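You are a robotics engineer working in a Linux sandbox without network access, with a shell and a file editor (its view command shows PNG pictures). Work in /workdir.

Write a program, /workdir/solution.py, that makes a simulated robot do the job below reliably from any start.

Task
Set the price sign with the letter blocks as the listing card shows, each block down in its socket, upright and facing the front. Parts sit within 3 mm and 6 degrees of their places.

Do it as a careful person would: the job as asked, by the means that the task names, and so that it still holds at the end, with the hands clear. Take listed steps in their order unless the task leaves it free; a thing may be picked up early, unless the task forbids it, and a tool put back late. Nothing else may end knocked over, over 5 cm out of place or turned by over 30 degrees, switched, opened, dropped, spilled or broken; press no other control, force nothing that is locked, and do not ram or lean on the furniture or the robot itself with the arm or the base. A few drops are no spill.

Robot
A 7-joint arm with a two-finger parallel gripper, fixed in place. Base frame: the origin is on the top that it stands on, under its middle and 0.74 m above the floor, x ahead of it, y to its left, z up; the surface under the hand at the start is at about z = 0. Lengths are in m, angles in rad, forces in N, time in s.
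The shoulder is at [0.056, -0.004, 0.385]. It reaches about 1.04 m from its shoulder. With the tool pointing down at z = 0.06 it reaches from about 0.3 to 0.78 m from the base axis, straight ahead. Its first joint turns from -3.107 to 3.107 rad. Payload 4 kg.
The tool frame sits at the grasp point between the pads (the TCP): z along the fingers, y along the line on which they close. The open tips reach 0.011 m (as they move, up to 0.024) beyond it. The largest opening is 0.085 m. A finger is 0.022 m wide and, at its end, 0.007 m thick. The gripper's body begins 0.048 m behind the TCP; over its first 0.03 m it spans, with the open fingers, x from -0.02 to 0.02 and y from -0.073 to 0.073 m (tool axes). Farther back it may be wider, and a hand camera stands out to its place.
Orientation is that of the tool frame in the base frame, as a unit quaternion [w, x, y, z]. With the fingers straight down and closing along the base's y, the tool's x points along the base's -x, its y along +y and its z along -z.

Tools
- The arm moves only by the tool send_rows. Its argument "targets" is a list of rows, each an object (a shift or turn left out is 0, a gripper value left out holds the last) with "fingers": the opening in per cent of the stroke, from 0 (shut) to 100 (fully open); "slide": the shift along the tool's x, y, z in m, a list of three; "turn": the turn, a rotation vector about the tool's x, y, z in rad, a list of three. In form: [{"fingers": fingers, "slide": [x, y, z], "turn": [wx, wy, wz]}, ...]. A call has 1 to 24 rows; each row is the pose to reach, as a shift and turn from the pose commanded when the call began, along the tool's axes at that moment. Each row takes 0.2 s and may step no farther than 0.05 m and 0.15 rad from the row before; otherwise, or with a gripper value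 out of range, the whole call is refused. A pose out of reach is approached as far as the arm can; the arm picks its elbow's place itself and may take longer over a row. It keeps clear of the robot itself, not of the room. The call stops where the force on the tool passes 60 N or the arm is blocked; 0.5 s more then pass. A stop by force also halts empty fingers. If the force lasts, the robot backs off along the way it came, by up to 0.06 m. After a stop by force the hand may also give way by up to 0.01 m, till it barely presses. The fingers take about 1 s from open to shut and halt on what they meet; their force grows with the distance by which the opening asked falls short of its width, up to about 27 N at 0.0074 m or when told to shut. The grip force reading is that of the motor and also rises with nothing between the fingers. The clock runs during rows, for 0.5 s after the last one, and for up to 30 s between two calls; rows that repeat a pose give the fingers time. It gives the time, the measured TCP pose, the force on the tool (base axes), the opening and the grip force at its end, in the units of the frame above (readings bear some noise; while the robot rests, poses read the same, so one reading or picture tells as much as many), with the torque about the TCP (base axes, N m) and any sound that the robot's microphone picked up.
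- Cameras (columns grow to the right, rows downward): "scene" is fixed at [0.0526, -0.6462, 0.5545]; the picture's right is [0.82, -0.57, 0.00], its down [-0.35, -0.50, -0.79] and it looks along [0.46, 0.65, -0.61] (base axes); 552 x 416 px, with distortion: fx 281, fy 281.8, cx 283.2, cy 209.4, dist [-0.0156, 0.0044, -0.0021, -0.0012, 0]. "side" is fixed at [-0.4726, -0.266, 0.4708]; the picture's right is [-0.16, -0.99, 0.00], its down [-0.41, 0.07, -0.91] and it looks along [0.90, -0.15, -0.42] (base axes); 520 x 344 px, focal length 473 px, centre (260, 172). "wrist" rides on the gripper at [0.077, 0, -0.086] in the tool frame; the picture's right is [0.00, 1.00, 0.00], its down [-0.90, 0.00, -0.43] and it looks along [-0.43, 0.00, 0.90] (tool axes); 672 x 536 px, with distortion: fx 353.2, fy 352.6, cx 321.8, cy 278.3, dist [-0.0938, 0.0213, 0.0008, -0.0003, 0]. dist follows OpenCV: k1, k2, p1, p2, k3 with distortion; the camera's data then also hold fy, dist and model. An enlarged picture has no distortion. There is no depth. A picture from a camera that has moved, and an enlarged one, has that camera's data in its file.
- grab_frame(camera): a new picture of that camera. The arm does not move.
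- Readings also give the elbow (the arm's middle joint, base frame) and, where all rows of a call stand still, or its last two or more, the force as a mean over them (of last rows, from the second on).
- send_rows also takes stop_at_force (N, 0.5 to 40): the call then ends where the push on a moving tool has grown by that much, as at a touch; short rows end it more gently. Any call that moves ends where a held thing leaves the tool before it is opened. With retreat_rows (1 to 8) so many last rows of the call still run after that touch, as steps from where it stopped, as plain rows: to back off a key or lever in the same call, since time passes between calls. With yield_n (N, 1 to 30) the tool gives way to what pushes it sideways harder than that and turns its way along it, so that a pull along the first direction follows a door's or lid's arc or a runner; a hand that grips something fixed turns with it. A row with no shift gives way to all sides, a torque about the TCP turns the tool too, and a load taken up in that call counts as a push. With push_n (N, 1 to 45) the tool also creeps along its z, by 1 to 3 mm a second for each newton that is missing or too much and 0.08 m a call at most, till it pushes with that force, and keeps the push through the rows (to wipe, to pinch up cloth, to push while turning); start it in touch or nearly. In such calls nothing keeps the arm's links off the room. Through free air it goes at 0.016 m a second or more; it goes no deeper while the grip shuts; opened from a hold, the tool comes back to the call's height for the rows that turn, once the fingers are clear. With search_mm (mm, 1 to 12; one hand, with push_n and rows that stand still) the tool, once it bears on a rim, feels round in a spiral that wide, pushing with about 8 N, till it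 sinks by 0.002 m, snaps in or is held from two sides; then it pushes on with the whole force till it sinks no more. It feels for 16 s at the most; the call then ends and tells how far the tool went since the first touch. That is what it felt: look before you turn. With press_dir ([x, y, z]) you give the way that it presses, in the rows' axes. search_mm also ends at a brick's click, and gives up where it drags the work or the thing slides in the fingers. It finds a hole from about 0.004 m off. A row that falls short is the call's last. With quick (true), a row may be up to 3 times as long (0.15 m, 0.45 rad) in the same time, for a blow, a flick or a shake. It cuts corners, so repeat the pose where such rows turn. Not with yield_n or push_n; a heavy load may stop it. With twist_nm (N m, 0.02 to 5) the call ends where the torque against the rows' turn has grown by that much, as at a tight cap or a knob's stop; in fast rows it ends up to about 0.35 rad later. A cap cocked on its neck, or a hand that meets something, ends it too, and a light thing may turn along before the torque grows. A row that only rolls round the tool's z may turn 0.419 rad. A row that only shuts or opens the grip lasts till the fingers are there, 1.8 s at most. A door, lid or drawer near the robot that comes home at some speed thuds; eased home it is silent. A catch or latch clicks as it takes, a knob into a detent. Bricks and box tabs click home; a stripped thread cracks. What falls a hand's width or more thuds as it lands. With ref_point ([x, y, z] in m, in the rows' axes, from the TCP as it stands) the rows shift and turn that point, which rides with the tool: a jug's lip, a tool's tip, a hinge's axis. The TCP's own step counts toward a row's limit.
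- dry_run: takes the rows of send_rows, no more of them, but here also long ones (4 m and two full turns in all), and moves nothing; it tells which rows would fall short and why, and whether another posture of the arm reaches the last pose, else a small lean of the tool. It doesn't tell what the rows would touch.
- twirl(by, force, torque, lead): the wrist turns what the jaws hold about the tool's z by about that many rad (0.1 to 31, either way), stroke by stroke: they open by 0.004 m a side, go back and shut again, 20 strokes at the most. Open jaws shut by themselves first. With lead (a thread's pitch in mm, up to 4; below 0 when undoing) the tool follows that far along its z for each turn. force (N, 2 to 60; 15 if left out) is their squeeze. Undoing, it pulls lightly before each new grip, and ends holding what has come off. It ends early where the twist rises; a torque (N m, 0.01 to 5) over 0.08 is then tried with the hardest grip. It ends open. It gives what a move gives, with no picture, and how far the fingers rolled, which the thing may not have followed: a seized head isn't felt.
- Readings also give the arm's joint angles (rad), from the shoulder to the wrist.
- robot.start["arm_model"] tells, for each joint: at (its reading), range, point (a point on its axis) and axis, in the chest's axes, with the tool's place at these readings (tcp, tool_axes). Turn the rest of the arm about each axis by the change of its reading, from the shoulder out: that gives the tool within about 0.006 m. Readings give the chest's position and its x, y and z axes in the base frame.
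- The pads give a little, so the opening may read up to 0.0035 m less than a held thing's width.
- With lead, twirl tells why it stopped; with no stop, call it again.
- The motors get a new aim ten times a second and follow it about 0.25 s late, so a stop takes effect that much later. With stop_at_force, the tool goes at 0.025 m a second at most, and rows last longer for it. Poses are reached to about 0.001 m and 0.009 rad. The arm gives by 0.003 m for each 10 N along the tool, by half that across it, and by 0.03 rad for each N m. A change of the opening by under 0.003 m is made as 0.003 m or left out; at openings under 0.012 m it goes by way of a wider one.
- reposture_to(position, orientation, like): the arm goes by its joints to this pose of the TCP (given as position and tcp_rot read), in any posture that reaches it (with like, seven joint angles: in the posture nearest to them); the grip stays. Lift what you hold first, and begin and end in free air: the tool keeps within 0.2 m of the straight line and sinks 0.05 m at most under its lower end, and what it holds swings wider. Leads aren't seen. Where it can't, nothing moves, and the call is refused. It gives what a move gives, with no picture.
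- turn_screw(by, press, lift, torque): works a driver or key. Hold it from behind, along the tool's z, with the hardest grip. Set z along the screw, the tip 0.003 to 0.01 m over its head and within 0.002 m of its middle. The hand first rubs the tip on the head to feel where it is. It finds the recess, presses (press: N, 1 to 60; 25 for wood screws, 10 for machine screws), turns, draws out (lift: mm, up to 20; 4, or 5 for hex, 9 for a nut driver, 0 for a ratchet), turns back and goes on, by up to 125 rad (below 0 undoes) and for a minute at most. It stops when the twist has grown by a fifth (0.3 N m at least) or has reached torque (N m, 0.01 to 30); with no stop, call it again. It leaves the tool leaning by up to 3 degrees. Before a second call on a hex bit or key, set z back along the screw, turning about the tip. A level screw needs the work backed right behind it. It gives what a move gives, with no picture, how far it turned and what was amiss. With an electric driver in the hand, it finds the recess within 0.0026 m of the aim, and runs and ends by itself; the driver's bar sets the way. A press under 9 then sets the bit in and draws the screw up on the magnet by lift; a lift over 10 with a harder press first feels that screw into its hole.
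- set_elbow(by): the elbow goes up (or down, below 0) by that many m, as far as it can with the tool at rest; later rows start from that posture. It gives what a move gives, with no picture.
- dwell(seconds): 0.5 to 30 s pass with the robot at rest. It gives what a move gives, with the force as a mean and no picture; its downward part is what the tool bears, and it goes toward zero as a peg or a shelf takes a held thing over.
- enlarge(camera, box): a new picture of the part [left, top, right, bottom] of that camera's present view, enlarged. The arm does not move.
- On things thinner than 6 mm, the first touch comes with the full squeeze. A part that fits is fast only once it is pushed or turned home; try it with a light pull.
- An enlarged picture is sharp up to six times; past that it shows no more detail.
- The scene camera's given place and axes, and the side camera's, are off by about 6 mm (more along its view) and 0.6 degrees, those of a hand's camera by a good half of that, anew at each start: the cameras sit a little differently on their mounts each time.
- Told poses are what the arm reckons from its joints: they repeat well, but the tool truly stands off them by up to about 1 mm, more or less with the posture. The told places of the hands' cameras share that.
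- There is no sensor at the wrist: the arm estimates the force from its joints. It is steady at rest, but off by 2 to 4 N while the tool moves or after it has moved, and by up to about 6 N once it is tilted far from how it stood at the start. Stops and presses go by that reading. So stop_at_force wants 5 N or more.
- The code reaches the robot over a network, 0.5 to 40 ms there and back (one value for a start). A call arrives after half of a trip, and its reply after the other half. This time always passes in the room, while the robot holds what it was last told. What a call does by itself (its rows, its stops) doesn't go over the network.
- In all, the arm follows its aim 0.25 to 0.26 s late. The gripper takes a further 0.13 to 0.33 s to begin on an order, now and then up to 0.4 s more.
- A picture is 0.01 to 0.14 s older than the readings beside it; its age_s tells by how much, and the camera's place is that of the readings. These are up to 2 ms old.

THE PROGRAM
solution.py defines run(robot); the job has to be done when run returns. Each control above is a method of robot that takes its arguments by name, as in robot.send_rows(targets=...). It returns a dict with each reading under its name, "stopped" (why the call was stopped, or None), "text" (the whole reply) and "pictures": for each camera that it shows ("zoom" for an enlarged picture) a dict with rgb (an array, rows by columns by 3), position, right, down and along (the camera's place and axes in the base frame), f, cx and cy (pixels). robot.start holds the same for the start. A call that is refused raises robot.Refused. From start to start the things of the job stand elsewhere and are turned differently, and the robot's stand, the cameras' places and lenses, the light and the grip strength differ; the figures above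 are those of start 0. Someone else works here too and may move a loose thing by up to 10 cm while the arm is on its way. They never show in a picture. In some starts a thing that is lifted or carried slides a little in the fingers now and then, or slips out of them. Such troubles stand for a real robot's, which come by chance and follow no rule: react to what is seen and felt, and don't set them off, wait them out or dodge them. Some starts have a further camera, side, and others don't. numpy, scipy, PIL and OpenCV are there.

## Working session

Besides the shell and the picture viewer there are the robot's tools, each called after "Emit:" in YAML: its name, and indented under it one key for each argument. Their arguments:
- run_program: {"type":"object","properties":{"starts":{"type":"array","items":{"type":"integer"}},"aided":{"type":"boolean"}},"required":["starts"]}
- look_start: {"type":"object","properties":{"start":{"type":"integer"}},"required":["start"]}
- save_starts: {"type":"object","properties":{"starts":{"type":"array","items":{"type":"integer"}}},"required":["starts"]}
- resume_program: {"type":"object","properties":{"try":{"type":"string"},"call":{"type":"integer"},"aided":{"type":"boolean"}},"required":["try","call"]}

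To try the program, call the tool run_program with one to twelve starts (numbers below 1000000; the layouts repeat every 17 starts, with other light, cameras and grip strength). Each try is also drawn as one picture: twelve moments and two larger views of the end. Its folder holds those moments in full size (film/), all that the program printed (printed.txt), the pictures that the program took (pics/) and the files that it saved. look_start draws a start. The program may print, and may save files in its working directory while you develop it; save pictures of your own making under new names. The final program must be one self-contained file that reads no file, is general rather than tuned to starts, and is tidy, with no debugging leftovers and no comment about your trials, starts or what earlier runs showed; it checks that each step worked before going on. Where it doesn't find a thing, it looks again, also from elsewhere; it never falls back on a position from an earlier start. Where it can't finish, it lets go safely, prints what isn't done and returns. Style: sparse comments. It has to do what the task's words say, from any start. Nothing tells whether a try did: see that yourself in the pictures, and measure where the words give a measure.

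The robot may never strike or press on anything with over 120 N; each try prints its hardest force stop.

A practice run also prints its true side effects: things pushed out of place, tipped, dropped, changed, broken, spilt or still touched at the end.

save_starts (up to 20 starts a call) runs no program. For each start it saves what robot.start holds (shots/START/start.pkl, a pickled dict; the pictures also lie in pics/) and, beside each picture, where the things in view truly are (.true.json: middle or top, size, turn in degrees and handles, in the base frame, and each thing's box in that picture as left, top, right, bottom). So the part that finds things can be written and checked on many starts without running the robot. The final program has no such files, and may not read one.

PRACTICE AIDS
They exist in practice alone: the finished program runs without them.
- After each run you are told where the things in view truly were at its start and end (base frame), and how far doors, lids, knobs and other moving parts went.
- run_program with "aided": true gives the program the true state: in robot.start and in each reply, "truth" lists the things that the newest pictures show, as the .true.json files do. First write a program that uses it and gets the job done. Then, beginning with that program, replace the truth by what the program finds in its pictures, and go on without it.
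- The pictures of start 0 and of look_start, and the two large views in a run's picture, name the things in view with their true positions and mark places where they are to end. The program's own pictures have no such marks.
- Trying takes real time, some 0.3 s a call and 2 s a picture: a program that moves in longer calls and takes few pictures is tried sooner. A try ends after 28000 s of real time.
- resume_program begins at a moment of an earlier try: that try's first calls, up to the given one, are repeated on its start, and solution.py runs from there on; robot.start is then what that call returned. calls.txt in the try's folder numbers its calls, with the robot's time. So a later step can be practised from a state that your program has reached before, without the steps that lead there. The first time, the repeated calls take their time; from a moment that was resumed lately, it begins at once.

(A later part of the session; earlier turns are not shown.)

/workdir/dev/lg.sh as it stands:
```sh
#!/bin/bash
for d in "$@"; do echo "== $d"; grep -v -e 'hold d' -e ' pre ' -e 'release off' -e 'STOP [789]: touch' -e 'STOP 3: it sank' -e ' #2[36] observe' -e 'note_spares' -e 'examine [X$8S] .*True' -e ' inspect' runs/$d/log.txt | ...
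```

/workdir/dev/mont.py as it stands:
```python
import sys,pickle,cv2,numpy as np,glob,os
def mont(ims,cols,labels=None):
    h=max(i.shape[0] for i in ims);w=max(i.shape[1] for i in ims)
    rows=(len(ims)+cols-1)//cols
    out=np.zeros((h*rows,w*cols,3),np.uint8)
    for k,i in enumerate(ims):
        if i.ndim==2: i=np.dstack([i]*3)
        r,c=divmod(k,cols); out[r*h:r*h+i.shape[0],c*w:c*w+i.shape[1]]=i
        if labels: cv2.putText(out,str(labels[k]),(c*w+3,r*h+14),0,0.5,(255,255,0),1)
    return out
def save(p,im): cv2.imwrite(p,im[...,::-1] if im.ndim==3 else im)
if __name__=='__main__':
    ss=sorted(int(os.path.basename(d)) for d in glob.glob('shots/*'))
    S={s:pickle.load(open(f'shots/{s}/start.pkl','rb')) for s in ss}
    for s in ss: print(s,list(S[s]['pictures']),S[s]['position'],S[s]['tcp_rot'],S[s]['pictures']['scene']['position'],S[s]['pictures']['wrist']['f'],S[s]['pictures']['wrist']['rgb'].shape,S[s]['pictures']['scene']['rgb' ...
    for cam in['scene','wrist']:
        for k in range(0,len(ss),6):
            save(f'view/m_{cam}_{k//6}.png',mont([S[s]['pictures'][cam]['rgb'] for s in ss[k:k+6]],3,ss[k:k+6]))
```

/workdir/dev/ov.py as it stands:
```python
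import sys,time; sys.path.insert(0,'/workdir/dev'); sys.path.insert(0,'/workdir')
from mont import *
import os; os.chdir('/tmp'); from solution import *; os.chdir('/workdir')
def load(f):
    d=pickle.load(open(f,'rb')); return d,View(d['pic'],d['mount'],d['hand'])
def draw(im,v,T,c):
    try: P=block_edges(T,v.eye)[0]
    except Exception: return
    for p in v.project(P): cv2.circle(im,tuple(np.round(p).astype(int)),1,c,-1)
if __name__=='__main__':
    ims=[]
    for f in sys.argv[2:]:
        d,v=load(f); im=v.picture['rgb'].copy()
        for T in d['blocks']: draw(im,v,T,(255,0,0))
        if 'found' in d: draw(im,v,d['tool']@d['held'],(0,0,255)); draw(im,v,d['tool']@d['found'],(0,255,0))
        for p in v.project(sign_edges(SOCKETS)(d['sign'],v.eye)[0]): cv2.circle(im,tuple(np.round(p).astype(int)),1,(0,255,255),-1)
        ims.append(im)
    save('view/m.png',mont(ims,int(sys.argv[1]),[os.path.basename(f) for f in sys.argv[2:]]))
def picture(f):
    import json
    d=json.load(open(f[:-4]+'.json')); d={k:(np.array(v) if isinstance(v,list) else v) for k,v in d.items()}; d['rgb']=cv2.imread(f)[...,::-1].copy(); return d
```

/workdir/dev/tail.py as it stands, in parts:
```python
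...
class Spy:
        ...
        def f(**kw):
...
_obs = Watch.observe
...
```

```bash
cd /workdir && W=170 dev/lg.sh 013_start17 | grep -v JOINTS | sed -n '2,75p'
```

```text
  22.5 #14 find_sign -> ([309.2, -373.1, -0.0], (-41.7), [-0.1, 0.2, -6.5])
  31.9 #25 observe [165.8, -145.2, 48.0] gone [] new J(166,-143,27)1.00 ?~(121,-101,27)0.00 ?~(212,-185,27)0.69 E(79,-146,27)1.00 S~(163,-55,27)1.00 ?~(124,-188,27)0.71 K
  41.2 #31 observe [516.3, -486.1, 48.0] gone [] new ?~(516,-487,27)0.77 A(469,-446,27)1.00 T(475,-534,27)1.00 X~(563,-528,27)1.00 8~(429,-493,27)1.00 ?~(522,-575,27)0.57
  70.4 #46 pick 1 to [320, -428, 29] up c0.71 tilt 8>8 roll -1>112 w24
  91.0 #59 DROP 1 [318.4, -430.2, 112.8] 0.0
  91.0 #59 STUCK step the block slipped out
  92.3 #60 search 1
  94.1 #63 observe [318.4, -430.2, 48.0] gone [] new ?~_(293,-413,34)0.00
 100.5 #67 observe [293.1, -413.3, 34.0] gone [('?', [292.9, -413.1, 33.8])] new 
 100.5 #67 examine 1 ? [292.9, -413.1, 33.8] -> ? False 0 False
 120.2 #78 examine 1 ? [120.8, -100.2, 27.0] -> ? False 0.75 True
 123.9 #81 observe [282.2, -403.3, 48.0] gone [] new ?~_(295,-410,34)0.00
 130.1 #85 observe [295.4, -410.1, 34.0] gone [('?', [295.0, -410.7, 34.0])] new 
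 130.1 #85 examine 1 ? [295.0, -410.7, 34.0] -> ? False 0 False
 137.8 #91   sign True [1.2, -0.3, -1.0] -4.2
 277.7 #199 search -> False
 277.7 #199 search 1
 282.0 #202 observe [318.4, -430.2, 48.0] gone [] new ?~(298,-409,29)0.00
 288.2 #206 observe [297.5, -408.6, 29.1] gone [('?', [296.7, -408.5, 29.4])] new 
 288.2 #206 examine 1 ? [296.7, -408.5, 29.4] -> ? False 0 False
 297.9 #215   sign True [1.0, -0.6, -0.7] -0.8
 346.3 #253 observe [150.2, -71.3, 48.0] gone [('a', [208.7, -186.6, 27.0])] new a(212,-184,27)1.00
 437.5 #324 search -> False
 437.5 #325 pick J to [276, -298, 50] up c1.05 tilt 22>22 roll 8>9 w24
 457.8 #337 DROP J [280.4, -301.3, 103.6] 0.0248
 458.8 #338 STOP 2: touch F [0.2, 1.1, -0.6] [280.4, -301.2, 103.4]
 469.1 #347 STOP 6: touch F [1.2, 1.0, 0.8] [287.8, -307.5, 104.6]
 472.2 #348 PUSH None [287.7, -309.3, 104.0] [1.6, 1.0, 9.0]
 488.9 #349 PUSH 5 [292.6, -306.0, 99.0] [-1.9, 2.0, 7.2]
 492.1 #352 observe [276.1, -297.6, 50.3] gone [('J', [275.7, -297.8, 50.4])] new J(290,-304,63)1.00
 492.1 #353 pick J to [276, -298, 50] up c0.01 tilt 0>0 roll 14>12 w24
 511.2 #369 DROP J [275.3, -297.5, 84.8] 0.0239
 512.2 #370 STOP 2: touch F [-0.2, 0.2, -0.1] [275.2, -297.4, 84.8]
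 515.4 #371 PUSH None [275.5, -297.7, 84.8] [-1.7, 1.3, 10.0]
 532.0 #372 PUSH 4 [275.9, -300.0, 83.8] [1.5, 3.6, 3.7]
 534.7 #375   sign True [-2.1, -2.4, 0.2] -2.2
 541.9 #381 STOP 4: touch F [-0.1, 0.8, -2.1] [273.4, -299.9, 94.1]
 545.0 #382 PUSH None [273.6, -300.3, 83.4] [-1.5, 2.2, 9.2]
 548.2 #386 pick S to [251, -371, 29] up c1.82 tilt 30>30 roll -7>15 w24
 574.1 #404 pick X to [228, -350, 29] up c0.84 tilt 8>8 roll 4>25 w24
 600.8 #419 PUSH None [225.5, -348.8, 58.2] [0.3, 1.1, 8.8]
 617.5 #420 PUSH 4 [229.0, -350.9, 58.0] [-1.0, 6.0, 6.0]
 620.7 #423   sign True [4.1, 0.1, 0.2] 22.5
 620.7 #424 pick $ to [300, -410, 29] up c0.69 tilt 7>7 roll 18>104 w24
 637.9 #434 STOP 10: touch F [0.5, -0.4, -0.6] [301.4, -408.7, 93.0]
 643.0 #438 STOP 10: touch F [-0.7, 0.2, -0.2] [300.8, -408.2, 92.4]
 648.2 #442 STOP 11: touch F [-1.3, -0.5, -0.8] [301.3, -409.2, 92.4]
 653.3 #446 STOP 11: touch F [-0.6, 0.3, 0.1] [300.7, -407.8, 91.9]
 658.5 #450 STOP 10: touch F [-0.6, 0.4, 1.0] [300.8, -408.6, 92.1]
 660.0 #451 STUCK step the block did not go into its socket
 660.0 #451 put_aside 
 662.5 #454 free_spot -> [189.3, -455.7, -0.2]
 672.4 #458 STOP 6: touch F [0.4, -0.2, -0.5] [189.5, -457.7, 45.5]
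 675.2 #462 pick $ to [300, -410, 29] up c0.37 tilt 0>0 roll -11>109 w24
 692.4 #472 STOP 10: touch F [-1.1, 1.2, 1.0] [298.2, -411.1, 93.5]
 698.2 #477 STOP 11: touch F [-0.3, 0.4, -0.4] [298.5, -410.9, 93.6]
 703.4 #481 STOP 11: touch F [-1.4, 0.9, 0.7] [297.8, -411.6, 94.0]
 708.5 #485 STOP 11: touch F [-1.2, 0.9, 0.5] [299.0, -410.9, 93.1]
 713.7 #489 STOP 11: touch F [-1.1, -0.3, -0.9] [298.2, -411.3, 93.9]
 715.2 #490 STUCK step the block did not go into its socket
 715.2 #490 put_aside 
 717.8 #493 free_spot -> [189.5, -455.6, -0.2]
 727.7 #497 STOP 6: touch F [-1.0, 0.8, 0.3] [189.9, -455.1, 47.0]
 730.5 #501 pick $ to [300, -410, 29] up c0.37 tilt 0>0 roll -11>109 w24
 747.3 #511 STOP 11: touch F [-0.7, 0.6, 0.4] [299.1, -410.3, 92.3]
 752.4 #515 STOP 10: touch F [-0.3, 0.6, 0.5] [299.1, -410.5, 92.1]
 757.5 #519 STOP 10: touch F [-0.3, 0.7, -0.3] [299.7, -410.3, 91.8]
 762.5 #523 STOP 10: touch F [-0.3, 0.0, -0.3] [299.2, -410.3, 92.0]
 767.7 #527 STOP 11: touch F [-0.8, 0.8, 0.4] [299.6, -410.8, 91.8]
 769.2 #528 STUCK step the block did not go into its socket
 769.2 #528 put_aside 
 771.8 #531 free_spot -> [280.9, -533.4, -0.1]
 781.7 #535 STOP 6: touch F [0.2, -0.1, -0.2] [281.5, -533.6, 45.5]
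 784.5 #539 pick $ to [300, -411, 29] up c0.37 tilt 0>0 roll -18>109 w24
```

```bash
cd /workdir && W=150 dev/lg.sh 013_start14 | grep -v -e JOINTS -e ' pick ' | grep -A7 -e DROP -e 'left the tool F' | head -60; python3 - <<'EOF'
import pickle,glob
for r,pat in (('013_start17','085'),('013_start16','121'),('013_start14',None),('013_start15',None)):
    fs=sorted(glob.glob(f'runs/{r}/*_obs.pkl'),key=lambda f:int(f.split('/')[-1].split('_')[0]))
    print(r,[f.split('/')[-1][:-8] for f in fs][:40])
EOF
```

```text
  92.8 #53 STOP 5: the held thing left the tool F [-1.2, -0.8, -1.2] [174.3, -53.0, 111.1]
  92.8 #53 STUCK step the arm stopped on its way (stopped in row 5: the held thing left the tool; the commanded pose is now the measured one)
  94.2 #54 search E
  96.5 #57 observe [174.3, -53.0, 48.0] gone [] new E(164,-53,27)0.99
  96.5 #57 search -> True
 121.6 #72 STOP 5: touch F [-1.3, -0.7, 2.5] [539.3, 25.1, 89.1]
 124.7 #73 PUSH None [539.3, 25.1, 89.0] [-3.3, -0.8, 8.4]
 129.0 #74 PUSH 4 [539.0, 23.7, 78.0] [-1.5, 0.0, 3.3]
--
 320.5 #199 DROP C [525.5, 24.9, 129.7] 0.0
 320.5 #199 STUCK step the arm stopped on its way (dropped)
 322.0 #200 search C
 326.3 #206 observe [497.4, 102.7, 48.0] gone [] new ?~_(567,160,12)0.00
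 332.6 #210 examine C ? [566.7, 161.0, 12.0] -> C True 0.98 True
 332.6 #210 search -> True
 336.2 #213 free_spot -> [481.4, -187.7, -0.7]
 357.5 #226 DROP C [505.2, -101.4, 139.9] 0.0
 357.5 #226 STUCK step the arm stopped on its way (dropped)
 358.8 #227 search C
 362.2 #230 observe [505.2, -101.4, 48.0] gone [] new C_(520,-166,12)1.00
 362.2 #230 search -> True
 365.0 #233 free_spot -> [401.3, -182.8, 0.0]
 452.4 #295 DROP K [510.3, 14.9, 129.2] 0.0
 452.4 #295 STUCK step the arm stopped on its way (dropped)
 453.8 #296 search K
 617.9 #424 search -> False
 617.9 #424 search K
 784.2 #552 search -> False
 821.0 #579 END real 713
013_start17 ['025', '028', '031', '034', '063', '067', '081', '085', '088', '091', '094', '097', '100', '103', '106', '109', '112', '115', '118', '121', '124', '128', '131', '135', '138', '142', '146', '149', '152', '155', '158', '161', '164', '167', '170', '173', '176', '179', '182', '185']
013_start16 ['024', '027', '030', '033', '097', '112', '115', '118', '121', '124', '127', '130', '133', '136', '139', '142', '145', '148', '152', '155', '158', '162', '165', '168', '171', '174', '177', '180', '183', '186', '189', '193', '196', '199', '202', '205', '208', '211', '214', '217']
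013_start14 ['024', '027', '030', '033', '057', '203', '206', '230', '299', '302', '305', '308', '311', '314', '317', '320', '323', '326', '329', '332', '335', '338', '341', '345', '348', '352', '355', '358', '362', '366', '369', '372', '375', '378', '381', '384', '387', '390', '393', '397']
013_start15 ['024', '027', '030', '033', '060', '063', '066', '069', '072', '090', '122', '129', '143', '167', '192', '217', '242', '266', '283', '290', '314', '371', '374', '377']
```

```bash
cd /workdir && W=150 dev/lg.sh 013_start15 | grep -v -e JOINTS -e ' pick ' | grep -A4 -e DROP -e 'left the tool F' | head -40
```

```text
  92.1 #56 DROP E [527.0, 55.5, 117.7] 0.0
  92.1 #56 STUCK step the block slipped out
  93.6 #57 search E
 102.5 #66   sign True [-1.5, 0.1, 0.4] 0.5
 108.7 #72 observe [627.9, -46.9, 48.0] gone [] new ?~_(598,-139,12)0.00
--
 131.4 #86 STOP 7: the held thing left the tool F [-2.0, -1.4, 0.1] [605.4, -144.2, 118.0]
 131.4 #86 STUCK step the arm stopped on its way (stopped in row 7: the held thing left the tool; the commanded pose is now the measured one)
 132.7 #87 search E
 134.5 #90 observe [605.4, -144.2, 48.0] gone [] new E(600,-141,19)1.00
 134.5 #90 search -> True
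 180.8 #118 DROP J [254.8, 21.9, 129.8] 0.0
 180.8 #118 STUCK step the arm stopped on its way (dropped)
 182.1 #119 search J
 186.7 #122 observe [254.8, 21.9, 48.0] gone [] new J_(244,50,20)1.00
 186.7 #122 search -> True
--
 218.2 #139 DROP C [727.9, 70.9, 129.7] 0.0
 218.2 #139 STUCK step the arm stopped on its way (dropped)
 219.5 #140 search C
 221.3 #143 observe [727.9, 70.9, 48.0] gone [] new C(727,71,27)1.00
 221.3 #143 search -> True
--
 431.6 #279 DROP K [496.9, 47.1, 117.7] 0.0
 431.6 #279 STUCK step the block slipped out
 433.1 #280 search K
 435.3 #283 observe [496.9, 47.1, 48.0] gone [] new K(498,72,63)1.00
 435.3 #283 search -> True
```

```bash
cd /workdir && python3 dev/ov.py 3 runs/013_start17/{063,085}_obs.pkl runs/013_start16/{118,121}_obs.pkl runs/013_start14/299_obs.pkl runs/013_start15/122_obs.pkl
```

```text
(no output)
```

View /workdir/view/m.png

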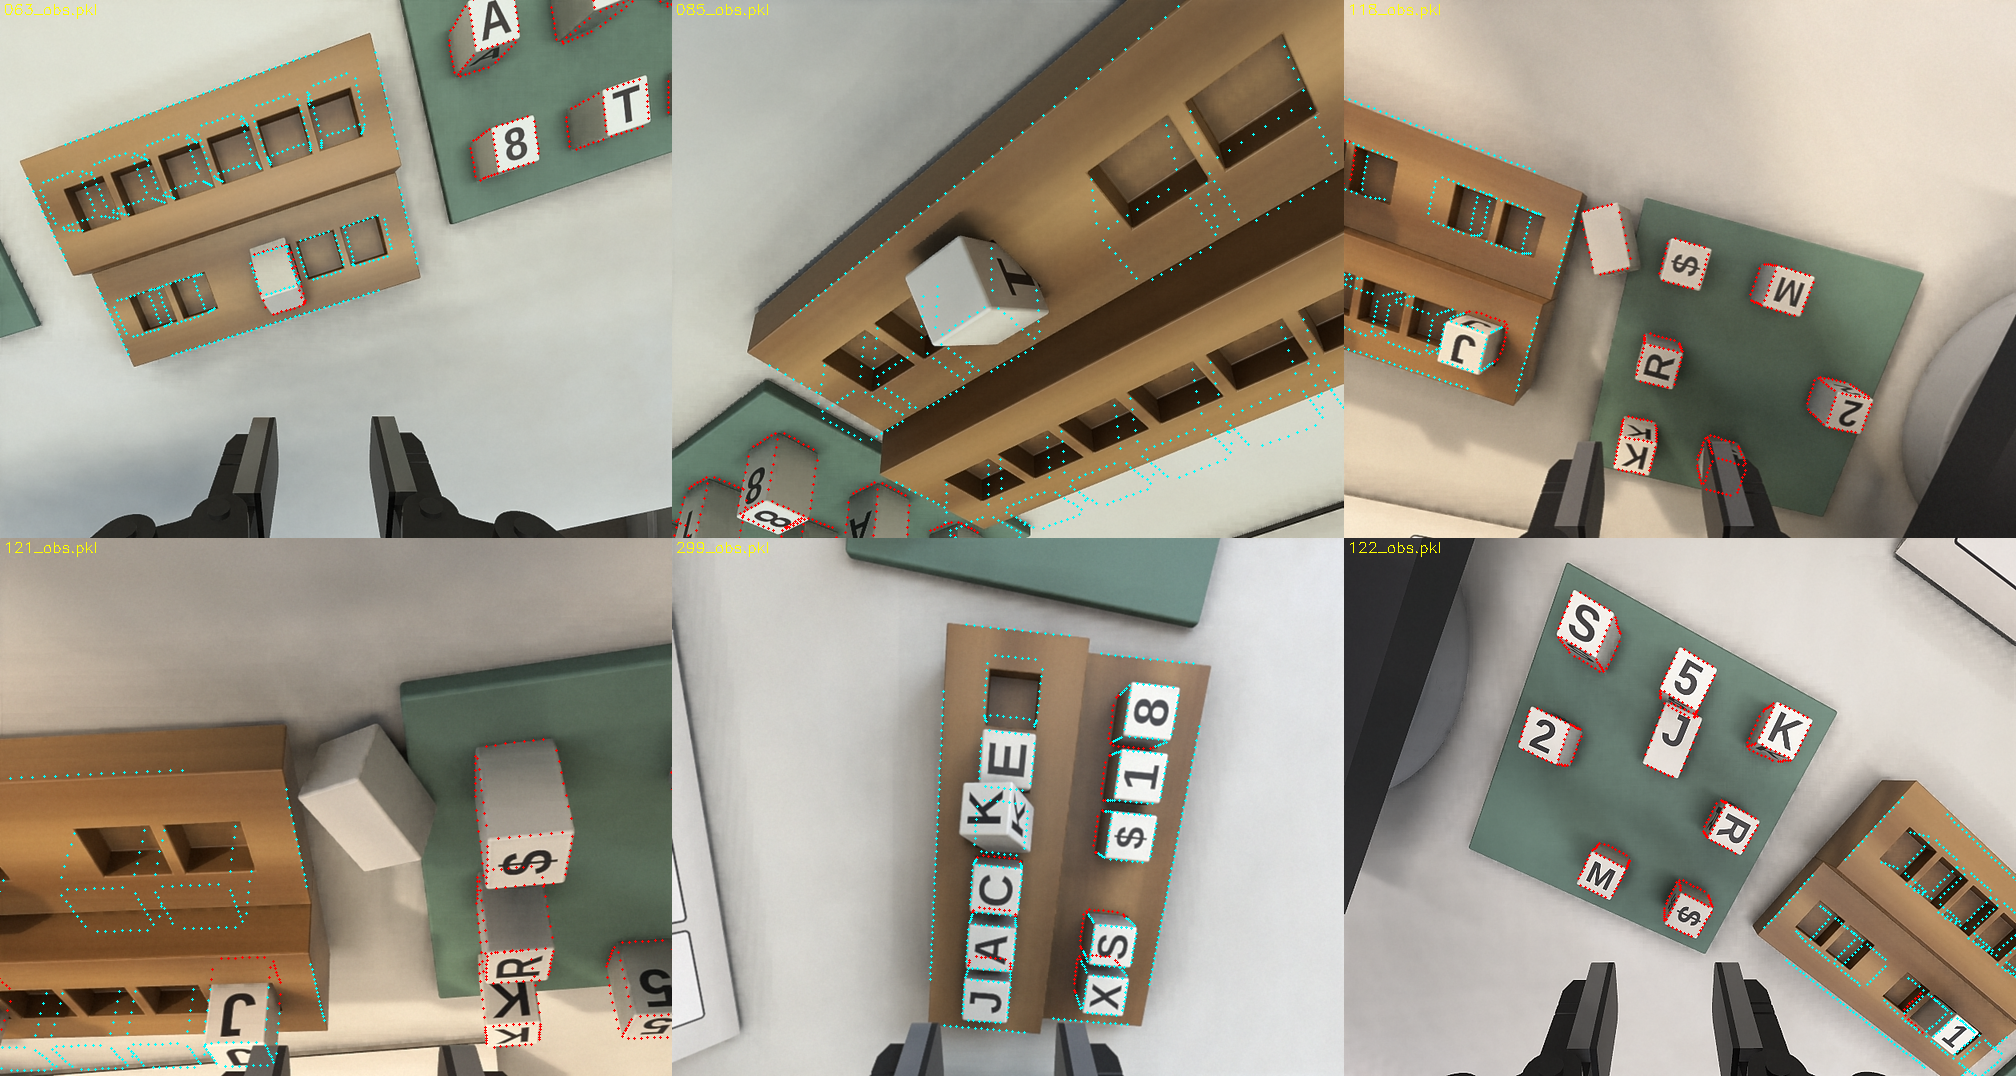

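```bash
cd /workdir; wc -l src/*.py dev/*; cat src/a_geom.py src/b_view.py
```

```text
   198 src/a_geom.py
   239 src/b_view.py
   353 src/bb_read.py
   137 src/c_arm.py
   122 src/d_eyes.py
   121 src/e_plan.py
   233 src/f_watch.py
   325 src/g_job.py
    17 dev/baseview.py
    17 dev/card0.py
     4 dev/ed.py
    63 dev/exp1.py
    64 dev/exp2.py
    48 dev/fit0.py
    19 dev/handview.py
     2 dev/lg.sh
    34 dev/lib0.py
     4 dev/m.py
     2 dev/mk.sh
    18 dev/mont.py
    21 dev/ov.py
    10 dev/ovh.py
    21 dev/plate.py
     2 dev/res.py
    15 dev/t_cal.py
    20 dev/t_col.py
    16 dev/t_ghost.py
    26 dev/t_ghost2.py
    18 dev/t_held.py
    17 dev/t_held2.py
    22 dev/t_pale.py
    22 dev/t_plan.py
    28 dev/t_read.py
    10 dev/t_sign.py
   108 dev/tail.py
    26 dev/tail_drop.py
    12 dev/tail_track.py
    16 dev/truth.py
  2430 total
"""Sets the price sign: reads the listing card, finds the letter blocks and seats each in its socket."""
import copy
import functools
import itertools
from collections import Counter, namedtuple

import cv2
import numpy as np
from scipy.spatial.transform import Rotation

EX, EY, UP = np.eye(3)

# Part sizes in m. Blocks and sign have x to the right, y to the back and z up.
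BLOCK = np.array([0.012, 0.012, 0.019])
BLOCK_ROUNDING = 0.0012
BOARD_TOP = 0.008
SIGN = np.array([0.105, 0.068])
ROW_Y = {"back": 0.034, "front": -0.034}
ROW_TOP = {"back": 0.044, "front": 0.022}
PITCH = 0.030
RIM = 0.01265
SOCKET_DEPTH = 0.012
SOCKETS = [("back", c) for c in range(6)] + [("front", c) for c in (0, 1, 3, 4, 5)]
CARD = np.array([0.42, 0.305])
CARD_LEAN = np.radians(30)
CELL_PITCH = 0.0642
CELL_UP = {"back": 0.1815, "front": 0.061}

STROKE = 0.085
CAMERA = np.array([0.077, 0.0, -0.086])
FINGERS_DOWN = np.diag([1.0, -1.0, -1.0])


class Stuck(Exception):
    """A step could not be done."""


# ---------------------------------------------------------------- geometry

def norm(v):
    return np.linalg.norm(v, axis=-1)


def unit(v):
    return v / np.maximum(norm(v), 1e-12)[..., None]


def wrap(angle):
    return (angle + np.pi) % (2 * np.pi) - np.pi


def turn(vector):
    return cv2.Rodrigues(np.asarray(vector, float))[0]


def turn_vector(R):
    return Rotation.from_matrix(R).as_rotvec()


def pose(p=(0, 0, 0), R=None):
    T = np.eye(4)
    T[:3, 3] = p
    if R is not None:
        T[:3, :3] = R
    return T


def inv(T):
    return pose(-T[:3, :3].T @ T[:3, 3], T[:3, :3].T)


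def carry(T, points):
    return np.asarray(points) @ T[:3, :3].T + T[:3, 3]


def shifted(T, by):
    return pose(T[:3, 3] + by, T[:3, :3])


def apart(A, B):
    return norm(A[:3, 3] - B[:3, 3]), norm(turn_vector(A[:3, :3].T @ B[:3, :3]))


def upright(T):
    return T[2, 2] > 0.99


def heading(T):
    return np.arctan2(T[1, 0], T[0, 0])


def box(centre, half, R=None):
    """A set of boxes is an array of rows: centre, half sizes, axes."""
    return np.concatenate([centre, half, (np.eye(3) if R is None else R).ravel()])[None]


def span(x, y, z):
    ends = np.array([x, y, z], float)
    return box(ends.mean(1), np.abs(ends[:, 1] - ends[:, 0]) / 2)


def drum(x, y, radius, z, n=4):
    half = [radius, radius * np.tan(np.pi / 2 / n), abs(z[1] - z[0]) / 2]
    return joined(box([x, y, np.mean(z)], half, turn(UP * np.pi * k / n)) for k in range(n))


def joined(sets):
    return np.concatenate([np.zeros((0, 15)), *sets])


def placed(boxes, T):
    axes = T[:3, :3] @ boxes[:, 6:].reshape(-1, 3, 3)
    return np.hstack([carry(T, boxes[:, :3]), boxes[:, 3:6], axes.reshape(-1, 9)])


def block_box(T):
    return box(T[:3, 3], BLOCK, T[:3, :3])


def underside(T):
    return T[2, 3] - np.abs(T[2, :3]) @ BLOCK


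def clearance(a, b, most=0.02):
    """Least gap between two sets of boxes by separating axes; below 0 they overlap."""
    Ra, Rb = a[:, 6:].reshape(-1, 3, 3), b[:, 6:].reshape(-1, 3, 3)
    local = np.einsum("nmi,mik->nmk", a[:, None, :3] - b[None, :, :3], Rb)
    rough = norm(np.maximum(np.abs(local) - b[None, :, 3:6], 0)) - norm(a[:, 3:6])[:, None]
    i, j = np.nonzero(rough < most)
    if not len(i):
        return most
    A, B = Ra[i].transpose(0, 2, 1), Rb[j].transpose(0, 2, 1)
    axes = unit(np.concatenate([A, B, np.cross(A[:, :, None], B[:, None]).reshape(-1, 9, 3)], 1))
    gaps = (np.abs(axes @ (a[i, :3] - b[j, :3])[:, :, None])
            - np.abs(axes @ Ra[i]) @ a[i, 3:6, None] - np.abs(axes @ Rb[j]) @ b[j, 3:6, None])[..., 0]
    gaps[norm(axes) < 0.5] = -np.inf
    return min(most, gaps.max(1).min())


def hidden(eye, points, boxes, grow=0.0):
    """Which points lie behind or inside one of the boxes."""
    R, half = boxes[:, 6:].reshape(-1, 3, 3), boxes[:, 3:6] + grow
    origin = np.einsum("mi,mik->mk", eye - boxes[:, :3], R)
    way = np.einsum("ni,mik->nmk", points - eye, R) + 1e-12
    t0, t1 = (-half - origin) / way, (half - origin) / way
    enter, leave = np.minimum(t0, t1).max(2), np.maximum(t0, t1).min(2)
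    return ((enter < leave) & (enter > 0) & (enter < 1)).any(1)


def tip_reach(opening):
    return np.sqrt(0.0572 ** 2 - (opening / 2 - 0.0055) ** 2) - 0.0326


HAND_BODY = joined([
    span((-0.02, 0.02), (-0.03, 0.03), (-0.048, -0.07)),
    span((-0.02, 0.02), (-0.055, 0.055), (-0.062, -0.103)),
    drum(0, 0, 0.04, (-0.103, -0.33)),
    span((-0.056, -0.03), (-0.014, 0.014), (-0.084, -0.123)),
    span((0.03, 0.079), (-0.049, 0.049), (-0.139, -0.169)),
    span((0.035, 0.07), (-0.006, 0.006), (-0.103, -0.128)),
    box([0.082, 0, -0.1], [0.013, 0.015, 0.013], turn(EY * -0.445))])

STAND = joined([
    span((-0.087, 0.121), (-0.128, 0.216), (0.064, 0.101)),
    drum(0, 0, 0.115, (0, 0.064), 8),
    drum(0.06, 0, 0.05, (0.1, 0.45)),
    drum(-0.05, 0.17, 0.045, (0.1, 1.0))])


@functools.lru_cache(maxsize=64)
def hand_boxes(opening):
    h, tip = opening / 2, tip_reach(opening)
    low, high = np.array([0, h + 0.023, tip - 0.049]), np.array([0, 0.061, tip - 0.097])
    link = high - low
    finger = joined([
        span((-0.011, 0.011), (h, h + 0.007), (tip - 0.04, tip)),
        span((-0.008, 0.008), (h + 0.007, h + 0.0135), (tip - 0.04, tip - 0.006)),
        span((-0.014, 0.014), (h, h + 0.018), (tip - 0.056, tip - 0.038)),
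        box((low + high) / 2, [0.015, 0.007, norm(link) / 2 + 0.007],
            turn(EX * np.arctan2(link[1], -link[2]))),
        span((-0.02, 0.02), (h - 0.012, h + 0.012), (tip - 0.057, -0.07))])
    return joined([HAND_BODY, finger, placed(finger, pose(R=turn(UP * np.pi)))])


NOTHING = joined([])
SIGN_BOXES = joined([span((-SIGN[0], SIGN[0]), (0, SIGN[1]), (0, ROW_TOP["back"])),
                     span((-SIGN[0], SIGN[0]), (-SIGN[1], 0), (0, ROW_TOP["front"]))])


def socket_mouth(socket):
    row, column = socket
    return np.array([(column - 2.5) * PITCH, ROW_Y[row], ROW_TOP[row]])


def seat(sign, socket):
    return sign @ pose(socket_mouth(socket) + UP * (BLOCK[2] - SOCKET_DEPTH))


# ---------------------------------------------------------------- pictures

class View:
    """A picture with its camera; `mount` is the shared correction of the hand camera's place."""

    def __init__(self, picture, mount=None, hand=None):
        self.picture = picture
        self.told = pose(picture["position"], np.stack([picture[k] for k in ("right", "down", "along")], 1))
        self.mount = np.eye(4) if mount is None else mount
        self.hand = NOTHING if hand is None else hand
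        self.size = np.array(picture["rgb"].shape[1::-1])
        self.levels = {0: np.log(picture["rgb"].astype(np.float32) + 12)}

    @property
    def camera(self):
        return self.told @ self.mount

    @property
    def eye(self):
        return self.camera[:3, 3]

    def project(self, points):
        camera, p = self.camera, self.picture
        local = (np.asarray(points) - camera[:3, 3]) @ camera[:3, :3]
        depth = np.maximum(local[..., 2], 1e-4)
        x, y = np.clip(local[..., 0] / depth, -9, 9), np.clip(local[..., 1] / depth, -9, 9)
        if p.get("dist") is not None:
            k1, k2, p1, p2, k3 = p["dist"]
            r2 = np.minimum(x * x + y * y, 3)
            k = 1 + r2 * (k1 + r2 * (k2 + r2 * k3))
            x, y = (x * k + 2 * p1 * x * y + p2 * (r2 + 2 * x * x),
                    y * k + p1 * (r2 + 2 * y * y) + 2 * p2 * x * y)
        return np.stack([p["cx"] + p["f"] * x, p["cy"] + p.get("fy", p["f"]) * y], -1)

    def pixel(self, point):
        """The size of a pixel at that point."""
        camera = self.camera
        return max((point - camera[:3, 3]) @ camera[:3, 2], 0.02) / self.picture["f"]

    def within(self, points, margin=3):
        at = self.project(points)
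        return ((at >= margin) & (at < self.size - 1 - margin)).all(-1)

    def sees(self, points, blockers):
        eye = self.eye
        return (self.within(points) & ~hidden(eye, points, self.hand, 0.0008)
                & ~hidden(eye, points, blockers, -0.0004))

    def sample(self, points, blur=0.0):
        """Log colours at a 2-D grid of points, blurred by about that many pixels."""
        level = round(blur * 2) / 2 if blur < 2 else round(blur)
        if level not in self.levels:
            self.levels[level] = cv2.GaussianBlur(self.levels[0], (0, 0), level)
        at = self.project(points).astype(np.float32)
        return cv2.remap(self.levels[level], at[..., 0], at[..., 1], cv2.INTER_LINEAR,
                         borderMode=cv2.BORDER_REPLICATE)


def grid(T, half_x, half_y, step):
    """Points on the x-y plane of T, laid out like a picture seen from its +z."""
    nx, ny = int(round(half_x / step)), int(round(half_y / step))
    x, y = np.meshgrid(np.arange(-nx, nx + 1) * step, np.arange(ny, -ny - 1, -1) * step)
    return T[:3, 3] + x[..., None] * T[:3, 0] + y[..., None] * T[:3, 1]


def white_of(view):
    """The colour cast, from the bright half of the picture that is near to grey."""
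    colours = view.levels[0][::4, ::4].reshape(-1, 3)
    light = colours.mean(1)
    tint = colours - light[:, None]
    plain = (np.ptp(tint, axis=1) < 0.35) & (light > np.median(light) - 0.1)
    return np.median(tint[plain], 0) if plain.mean() > 0.03 else np.zeros(3)


def is_wood(colours, white, least):
    r, g, b = np.moveaxis(colours - white, -1, 0)
    return (r - b > least) & (r - g > least / 3) & (g - b > least / 3)


def is_green(colours, white):
    r, g, b = np.moveaxis(colours - white, -1, 0)
    return (g - r > 0.12) & (g - b > -0.04)


def patches(view, test, centre, half, step):
    """Areas of a colour on a level plane, largest first: area, pose and half sizes of the bounding rectangle."""
    points = grid(pose(centre), half, half, step)
    mask = test(view.sample(points, 0.5), white_of(view)) & view.within(points, 0)
    mask = cv2.morphologyEx(mask.astype(np.uint8), cv2.MORPH_OPEN, np.ones((3, 3)))
    size = int(0.012 / step) | 1
    mask = cv2.morphologyEx(mask, cv2.MORPH_CLOSE, np.ones((size, size)))
    found = []
    for outline in cv2.findContours(mask, cv2.RETR_EXTERNAL, cv2.CHAIN_APPROX_SIMPLE)[0]:
        x, y = outline[:, 0].T
        (cx, cy), (w, h), angle = cv2.minAreaRect((points[y, x, :2] * 1000).astype(np.float32))
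        if w < h:
            w, h, angle = h, w, angle + 90
        found.append((cv2.contourArea(outline) * step ** 2,
                      pose([cx / 1000, cy / 1000, 0], turn(UP * np.radians(angle))), np.array([w, h]) / 2000))
    return sorted(found, key=lambda f: -f[0])


# ---------------------------------------------------------------- fitting models to edges

def along(starts, ends, count):
    t = np.linspace(0.14, 0.86, count)[None, :, None]
    points = starts[:, None] * (1 - t) + ends[:, None] * t
    return points.reshape(-1, 3), np.repeat(unit(ends - starts), count, 0)


def outline(centre, half_x, half_y):
    corners = centre + np.array([[-1, -1, 0], [1, -1, 0], [1, 1, 0], [-1, 1, 0]]) * [half_x, half_y, 0]
    return corners, np.roll(corners, -1, 0)


def block_edges(T, eye):
    local = carry(inv(T), eye)
    facing = (np.abs(local) - BLOCK) / norm(local) > 0.045
    starts, ends = [], []
    for k in range(3):
        i, j = (k + 1) % 3, (k + 2) % 3
        for si, sj in itertools.product((-1, 1), repeat=2):
            shown = int(facing[i] and si * local[i] > 0) + int(facing[j] and sj * local[j] > 0)
            if not shown:
                continue
            out, axis = np.zeros(3), np.eye(3)[k]
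            out[[i, j]] = si, sj
            middle = out * (BLOCK - BLOCK_ROUNDING)
            normal = unit(out if shown == 2 else np.cross(middle - local, axis))
            middle = middle + normal * np.sign(normal @ out) * BLOCK_ROUNDING
            starts.append(middle - axis * BLOCK[k])
            ends.append(middle + axis * BLOCK[k])
    points, ways = along(np.reshape(starts, (-1, 3)), np.reshape(ends, (-1, 3)), 7)
    return carry(T, points), ways @ T[:3, :3].T, np.zeros(len(points))


def sign_edges(filled=()):
    """The edge model of the sign and the blocks in it: points, directions, and 1 where the left side is darker."""
    parts = [(*along(*outline(socket_mouth(s), RIM, RIM), 5), np.ones(20)) for s in SOCKETS if s not in filled]
    for row, sides in (("back", [1, 2, 3]), ("front", [0, 1, 3])):
        starts, ends = outline(np.array([0, ROW_Y[row], ROW_TOP[row]]), SIGN[0] - 0.0002, SIGN[1] / 2 - 0.0002)
        for k in sides:
            count = 14 if k % 2 else 44
            parts.append((*along(starts[[k]], ends[[k]], count), np.zeros(count)))
    seats = [seat(np.eye(4), s) for s in filled]
    solid = joined([SIGN_BOXES, *map(block_box, seats)])

    def edges(T, eye):
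        eye = carry(inv(T), eye)
        points, ways, dark = map(np.concatenate, zip(*parts, *(block_edges(S, eye) for S in seats)))
        shown = ~hidden(eye, points, solid, -0.0008)
        return carry(T, points[shown]), ways[shown] @ T[:3, :3].T, dark[shown]
    return edges


def match_edges(view, model, T, reach, blockers):
    """For each visible model point: the point, its normal, the offset of the picture's edge and its contrast."""
    points, ways, dark = model(T, view.eye)
    shown = view.sees(points, blockers)
    points, ways, dark = points[shown], ways[shown], dark[shown]
    normals = unit(np.cross(ways, points - view.eye))
    if not len(points):
        return points, normals, np.zeros(0), np.zeros(0)
    pixel = view.pixel(points.mean(0))
    step = max(reach / 14, pixel / 2)
    count = max(int(round(reach / step)), 3) + 2
    steps = np.arange(-count, count + 1) * step
    lines = points[:, None] + normals[:, None] * steps[:, None]
    profile = sum(view.sample(lines + ways[:, None] * t, max(0.8 * step / pixel, 0.5))
                  for t in (-0.0012, -0.0004, 0.0004, 0.0012)) / 4
    jump = profile[:, 3:] + profile[:, 2:-1] - profile[:, 1:-2] - profile[:, :-3]
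    contrast = np.where(dark[:, None] > 0, -jump.mean(2), np.sqrt((jump ** 2).mean(2))) / 2
    at = (steps[1:-2] + steps[2:-1]) / 2
    left, mid, right = contrast[:, :-2], contrast[:, 1:-1], contrast[:, 2:]
    peaks = np.where((mid >= left) & (mid > right), np.maximum(mid, 0), 0)
    best = (np.sqrt(np.minimum(peaks, 0.4)) * np.exp(-(at[1:-1] / (reach + pixel)) ** 2)).argmax(1)
    left, mid, right, peak = (v[np.arange(len(best)), best] for v in (left, mid, right, peaks))
    fine = np.clip(0.5 * (left - right) / np.minimum(left - 2 * mid + right, -1e-6), -0.5, 0.5)
    return points, normals, at[1:-1][best] + fine * step, peak


def robust_solve(J, offsets, contrast, scale, prior, expected):
    weight = np.clip(contrast / 0.06, 0, 1) ** 2 / scale ** 2 / 4
    step = np.zeros(J.shape[1])
    for width in (4, 2, 1, 1):
        w = weight / (1 + ((offsets - J @ step) / (width * scale)) ** 2) ** 2
        step = np.linalg.solve(J.T @ (J * w[:, None]) + np.diag(prior ** -2.0),
                               J.T @ (w * offsets) + expected * prior ** -2.0)
    return step


def nudged(T, step):
    return pose(T[:3, 3] + step[:3], turn(step[3:]) @ T[:3, :3])


LEVEL = np.array([0.02, 0.02, 1e-6, 1e-6, 1e-6, 0.5])
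LEVEL_ANY_HEIGHT = np.array([0.02, 0.02, 0.01, 1e-6, 1e-6, 0.5])
NEARLY_STILL = np.array([0.002, 0.002, 0.001, 1e-6, 1e-6, 0.02])
FREE = np.array([0.02, 0.02, 0.02, 0.5, 0.5, 0.5])


def fit(views, model, T, reaches, blockers, freedom=LEVEL, axes=np.eye(3)):
    """Moves a model onto the pictures' edges. `freedom` is how far it may shift along and turn about `axes`.

    Gives the pose, the share of its visible edges that were found, and their number."""
    moved = np.zeros(6)
    for reach in reaches:
        points, normals, offsets, contrast = (
            np.concatenate(v) for v in zip(*(match_edges(view, model, T, reach, blockers) for view in views)))
        if len(points) < 10:
            return T, 0.0, len(points)
        J = np.hstack([normals @ axes, np.cross(points - T[:3, 3], normals) @ axes])
        step = robust_solve(J, offsets, contrast, max(reach / 4, 0.0002), freedom, -moved)
        moved += step
        T = nudged(T, np.concatenate([axes @ step[:3], axes @ step[3:]]))
    tolerance = max(0.0007, 1.2 * max(view.pixel(T[:3, 3]) for view in views))
    return T, np.mean((np.abs(offsets - J @ step) < tolerance) & (contrast > 0.02)), len(points)


def calibrate(views, seen, model, sign, mount):
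    """From where each view has seen the sign, solves for its pose and, in place, for the hand camera's mount."""
    prior = np.concatenate([LEVEL, [0.01] * 3, [0.01] * 3])
    for reach, scale in ((0.002, 0.01), (0.003, 0.001), (0.002, 0.0007), (0.001, 0.0005), (0.001, 0.0005)):
        rows, offsets, contrast = [], [], []
        for view, T in zip(views, seen):
            points, normals, offset, strength = match_edges(view, model, T, reach, NOTHING)
            axes = view.camera[:3, :3]
            rows.append(np.hstack([normals, np.cross(points - sign[:3, 3], normals),
                                   -normals @ axes, -np.cross(points - view.eye, normals) @ axes]))
            offsets.append(offset + (normals * (points - carry(sign @ inv(T), points))).sum(1))
            contrast.append(strength)
        expected = np.concatenate([np.zeros(6), -mount[:3, 3], -turn_vector(mount[:3, :3])])
        step = robust_solve(*map(np.concatenate, (rows, offsets, contrast)), scale, prior, expected)
        sign = nudged(sign, step[:6])
        seen = [sign] * len(views)
        mount[:] = mount @ pose(step[6:9], turn(step[9:]))
    return sign
```

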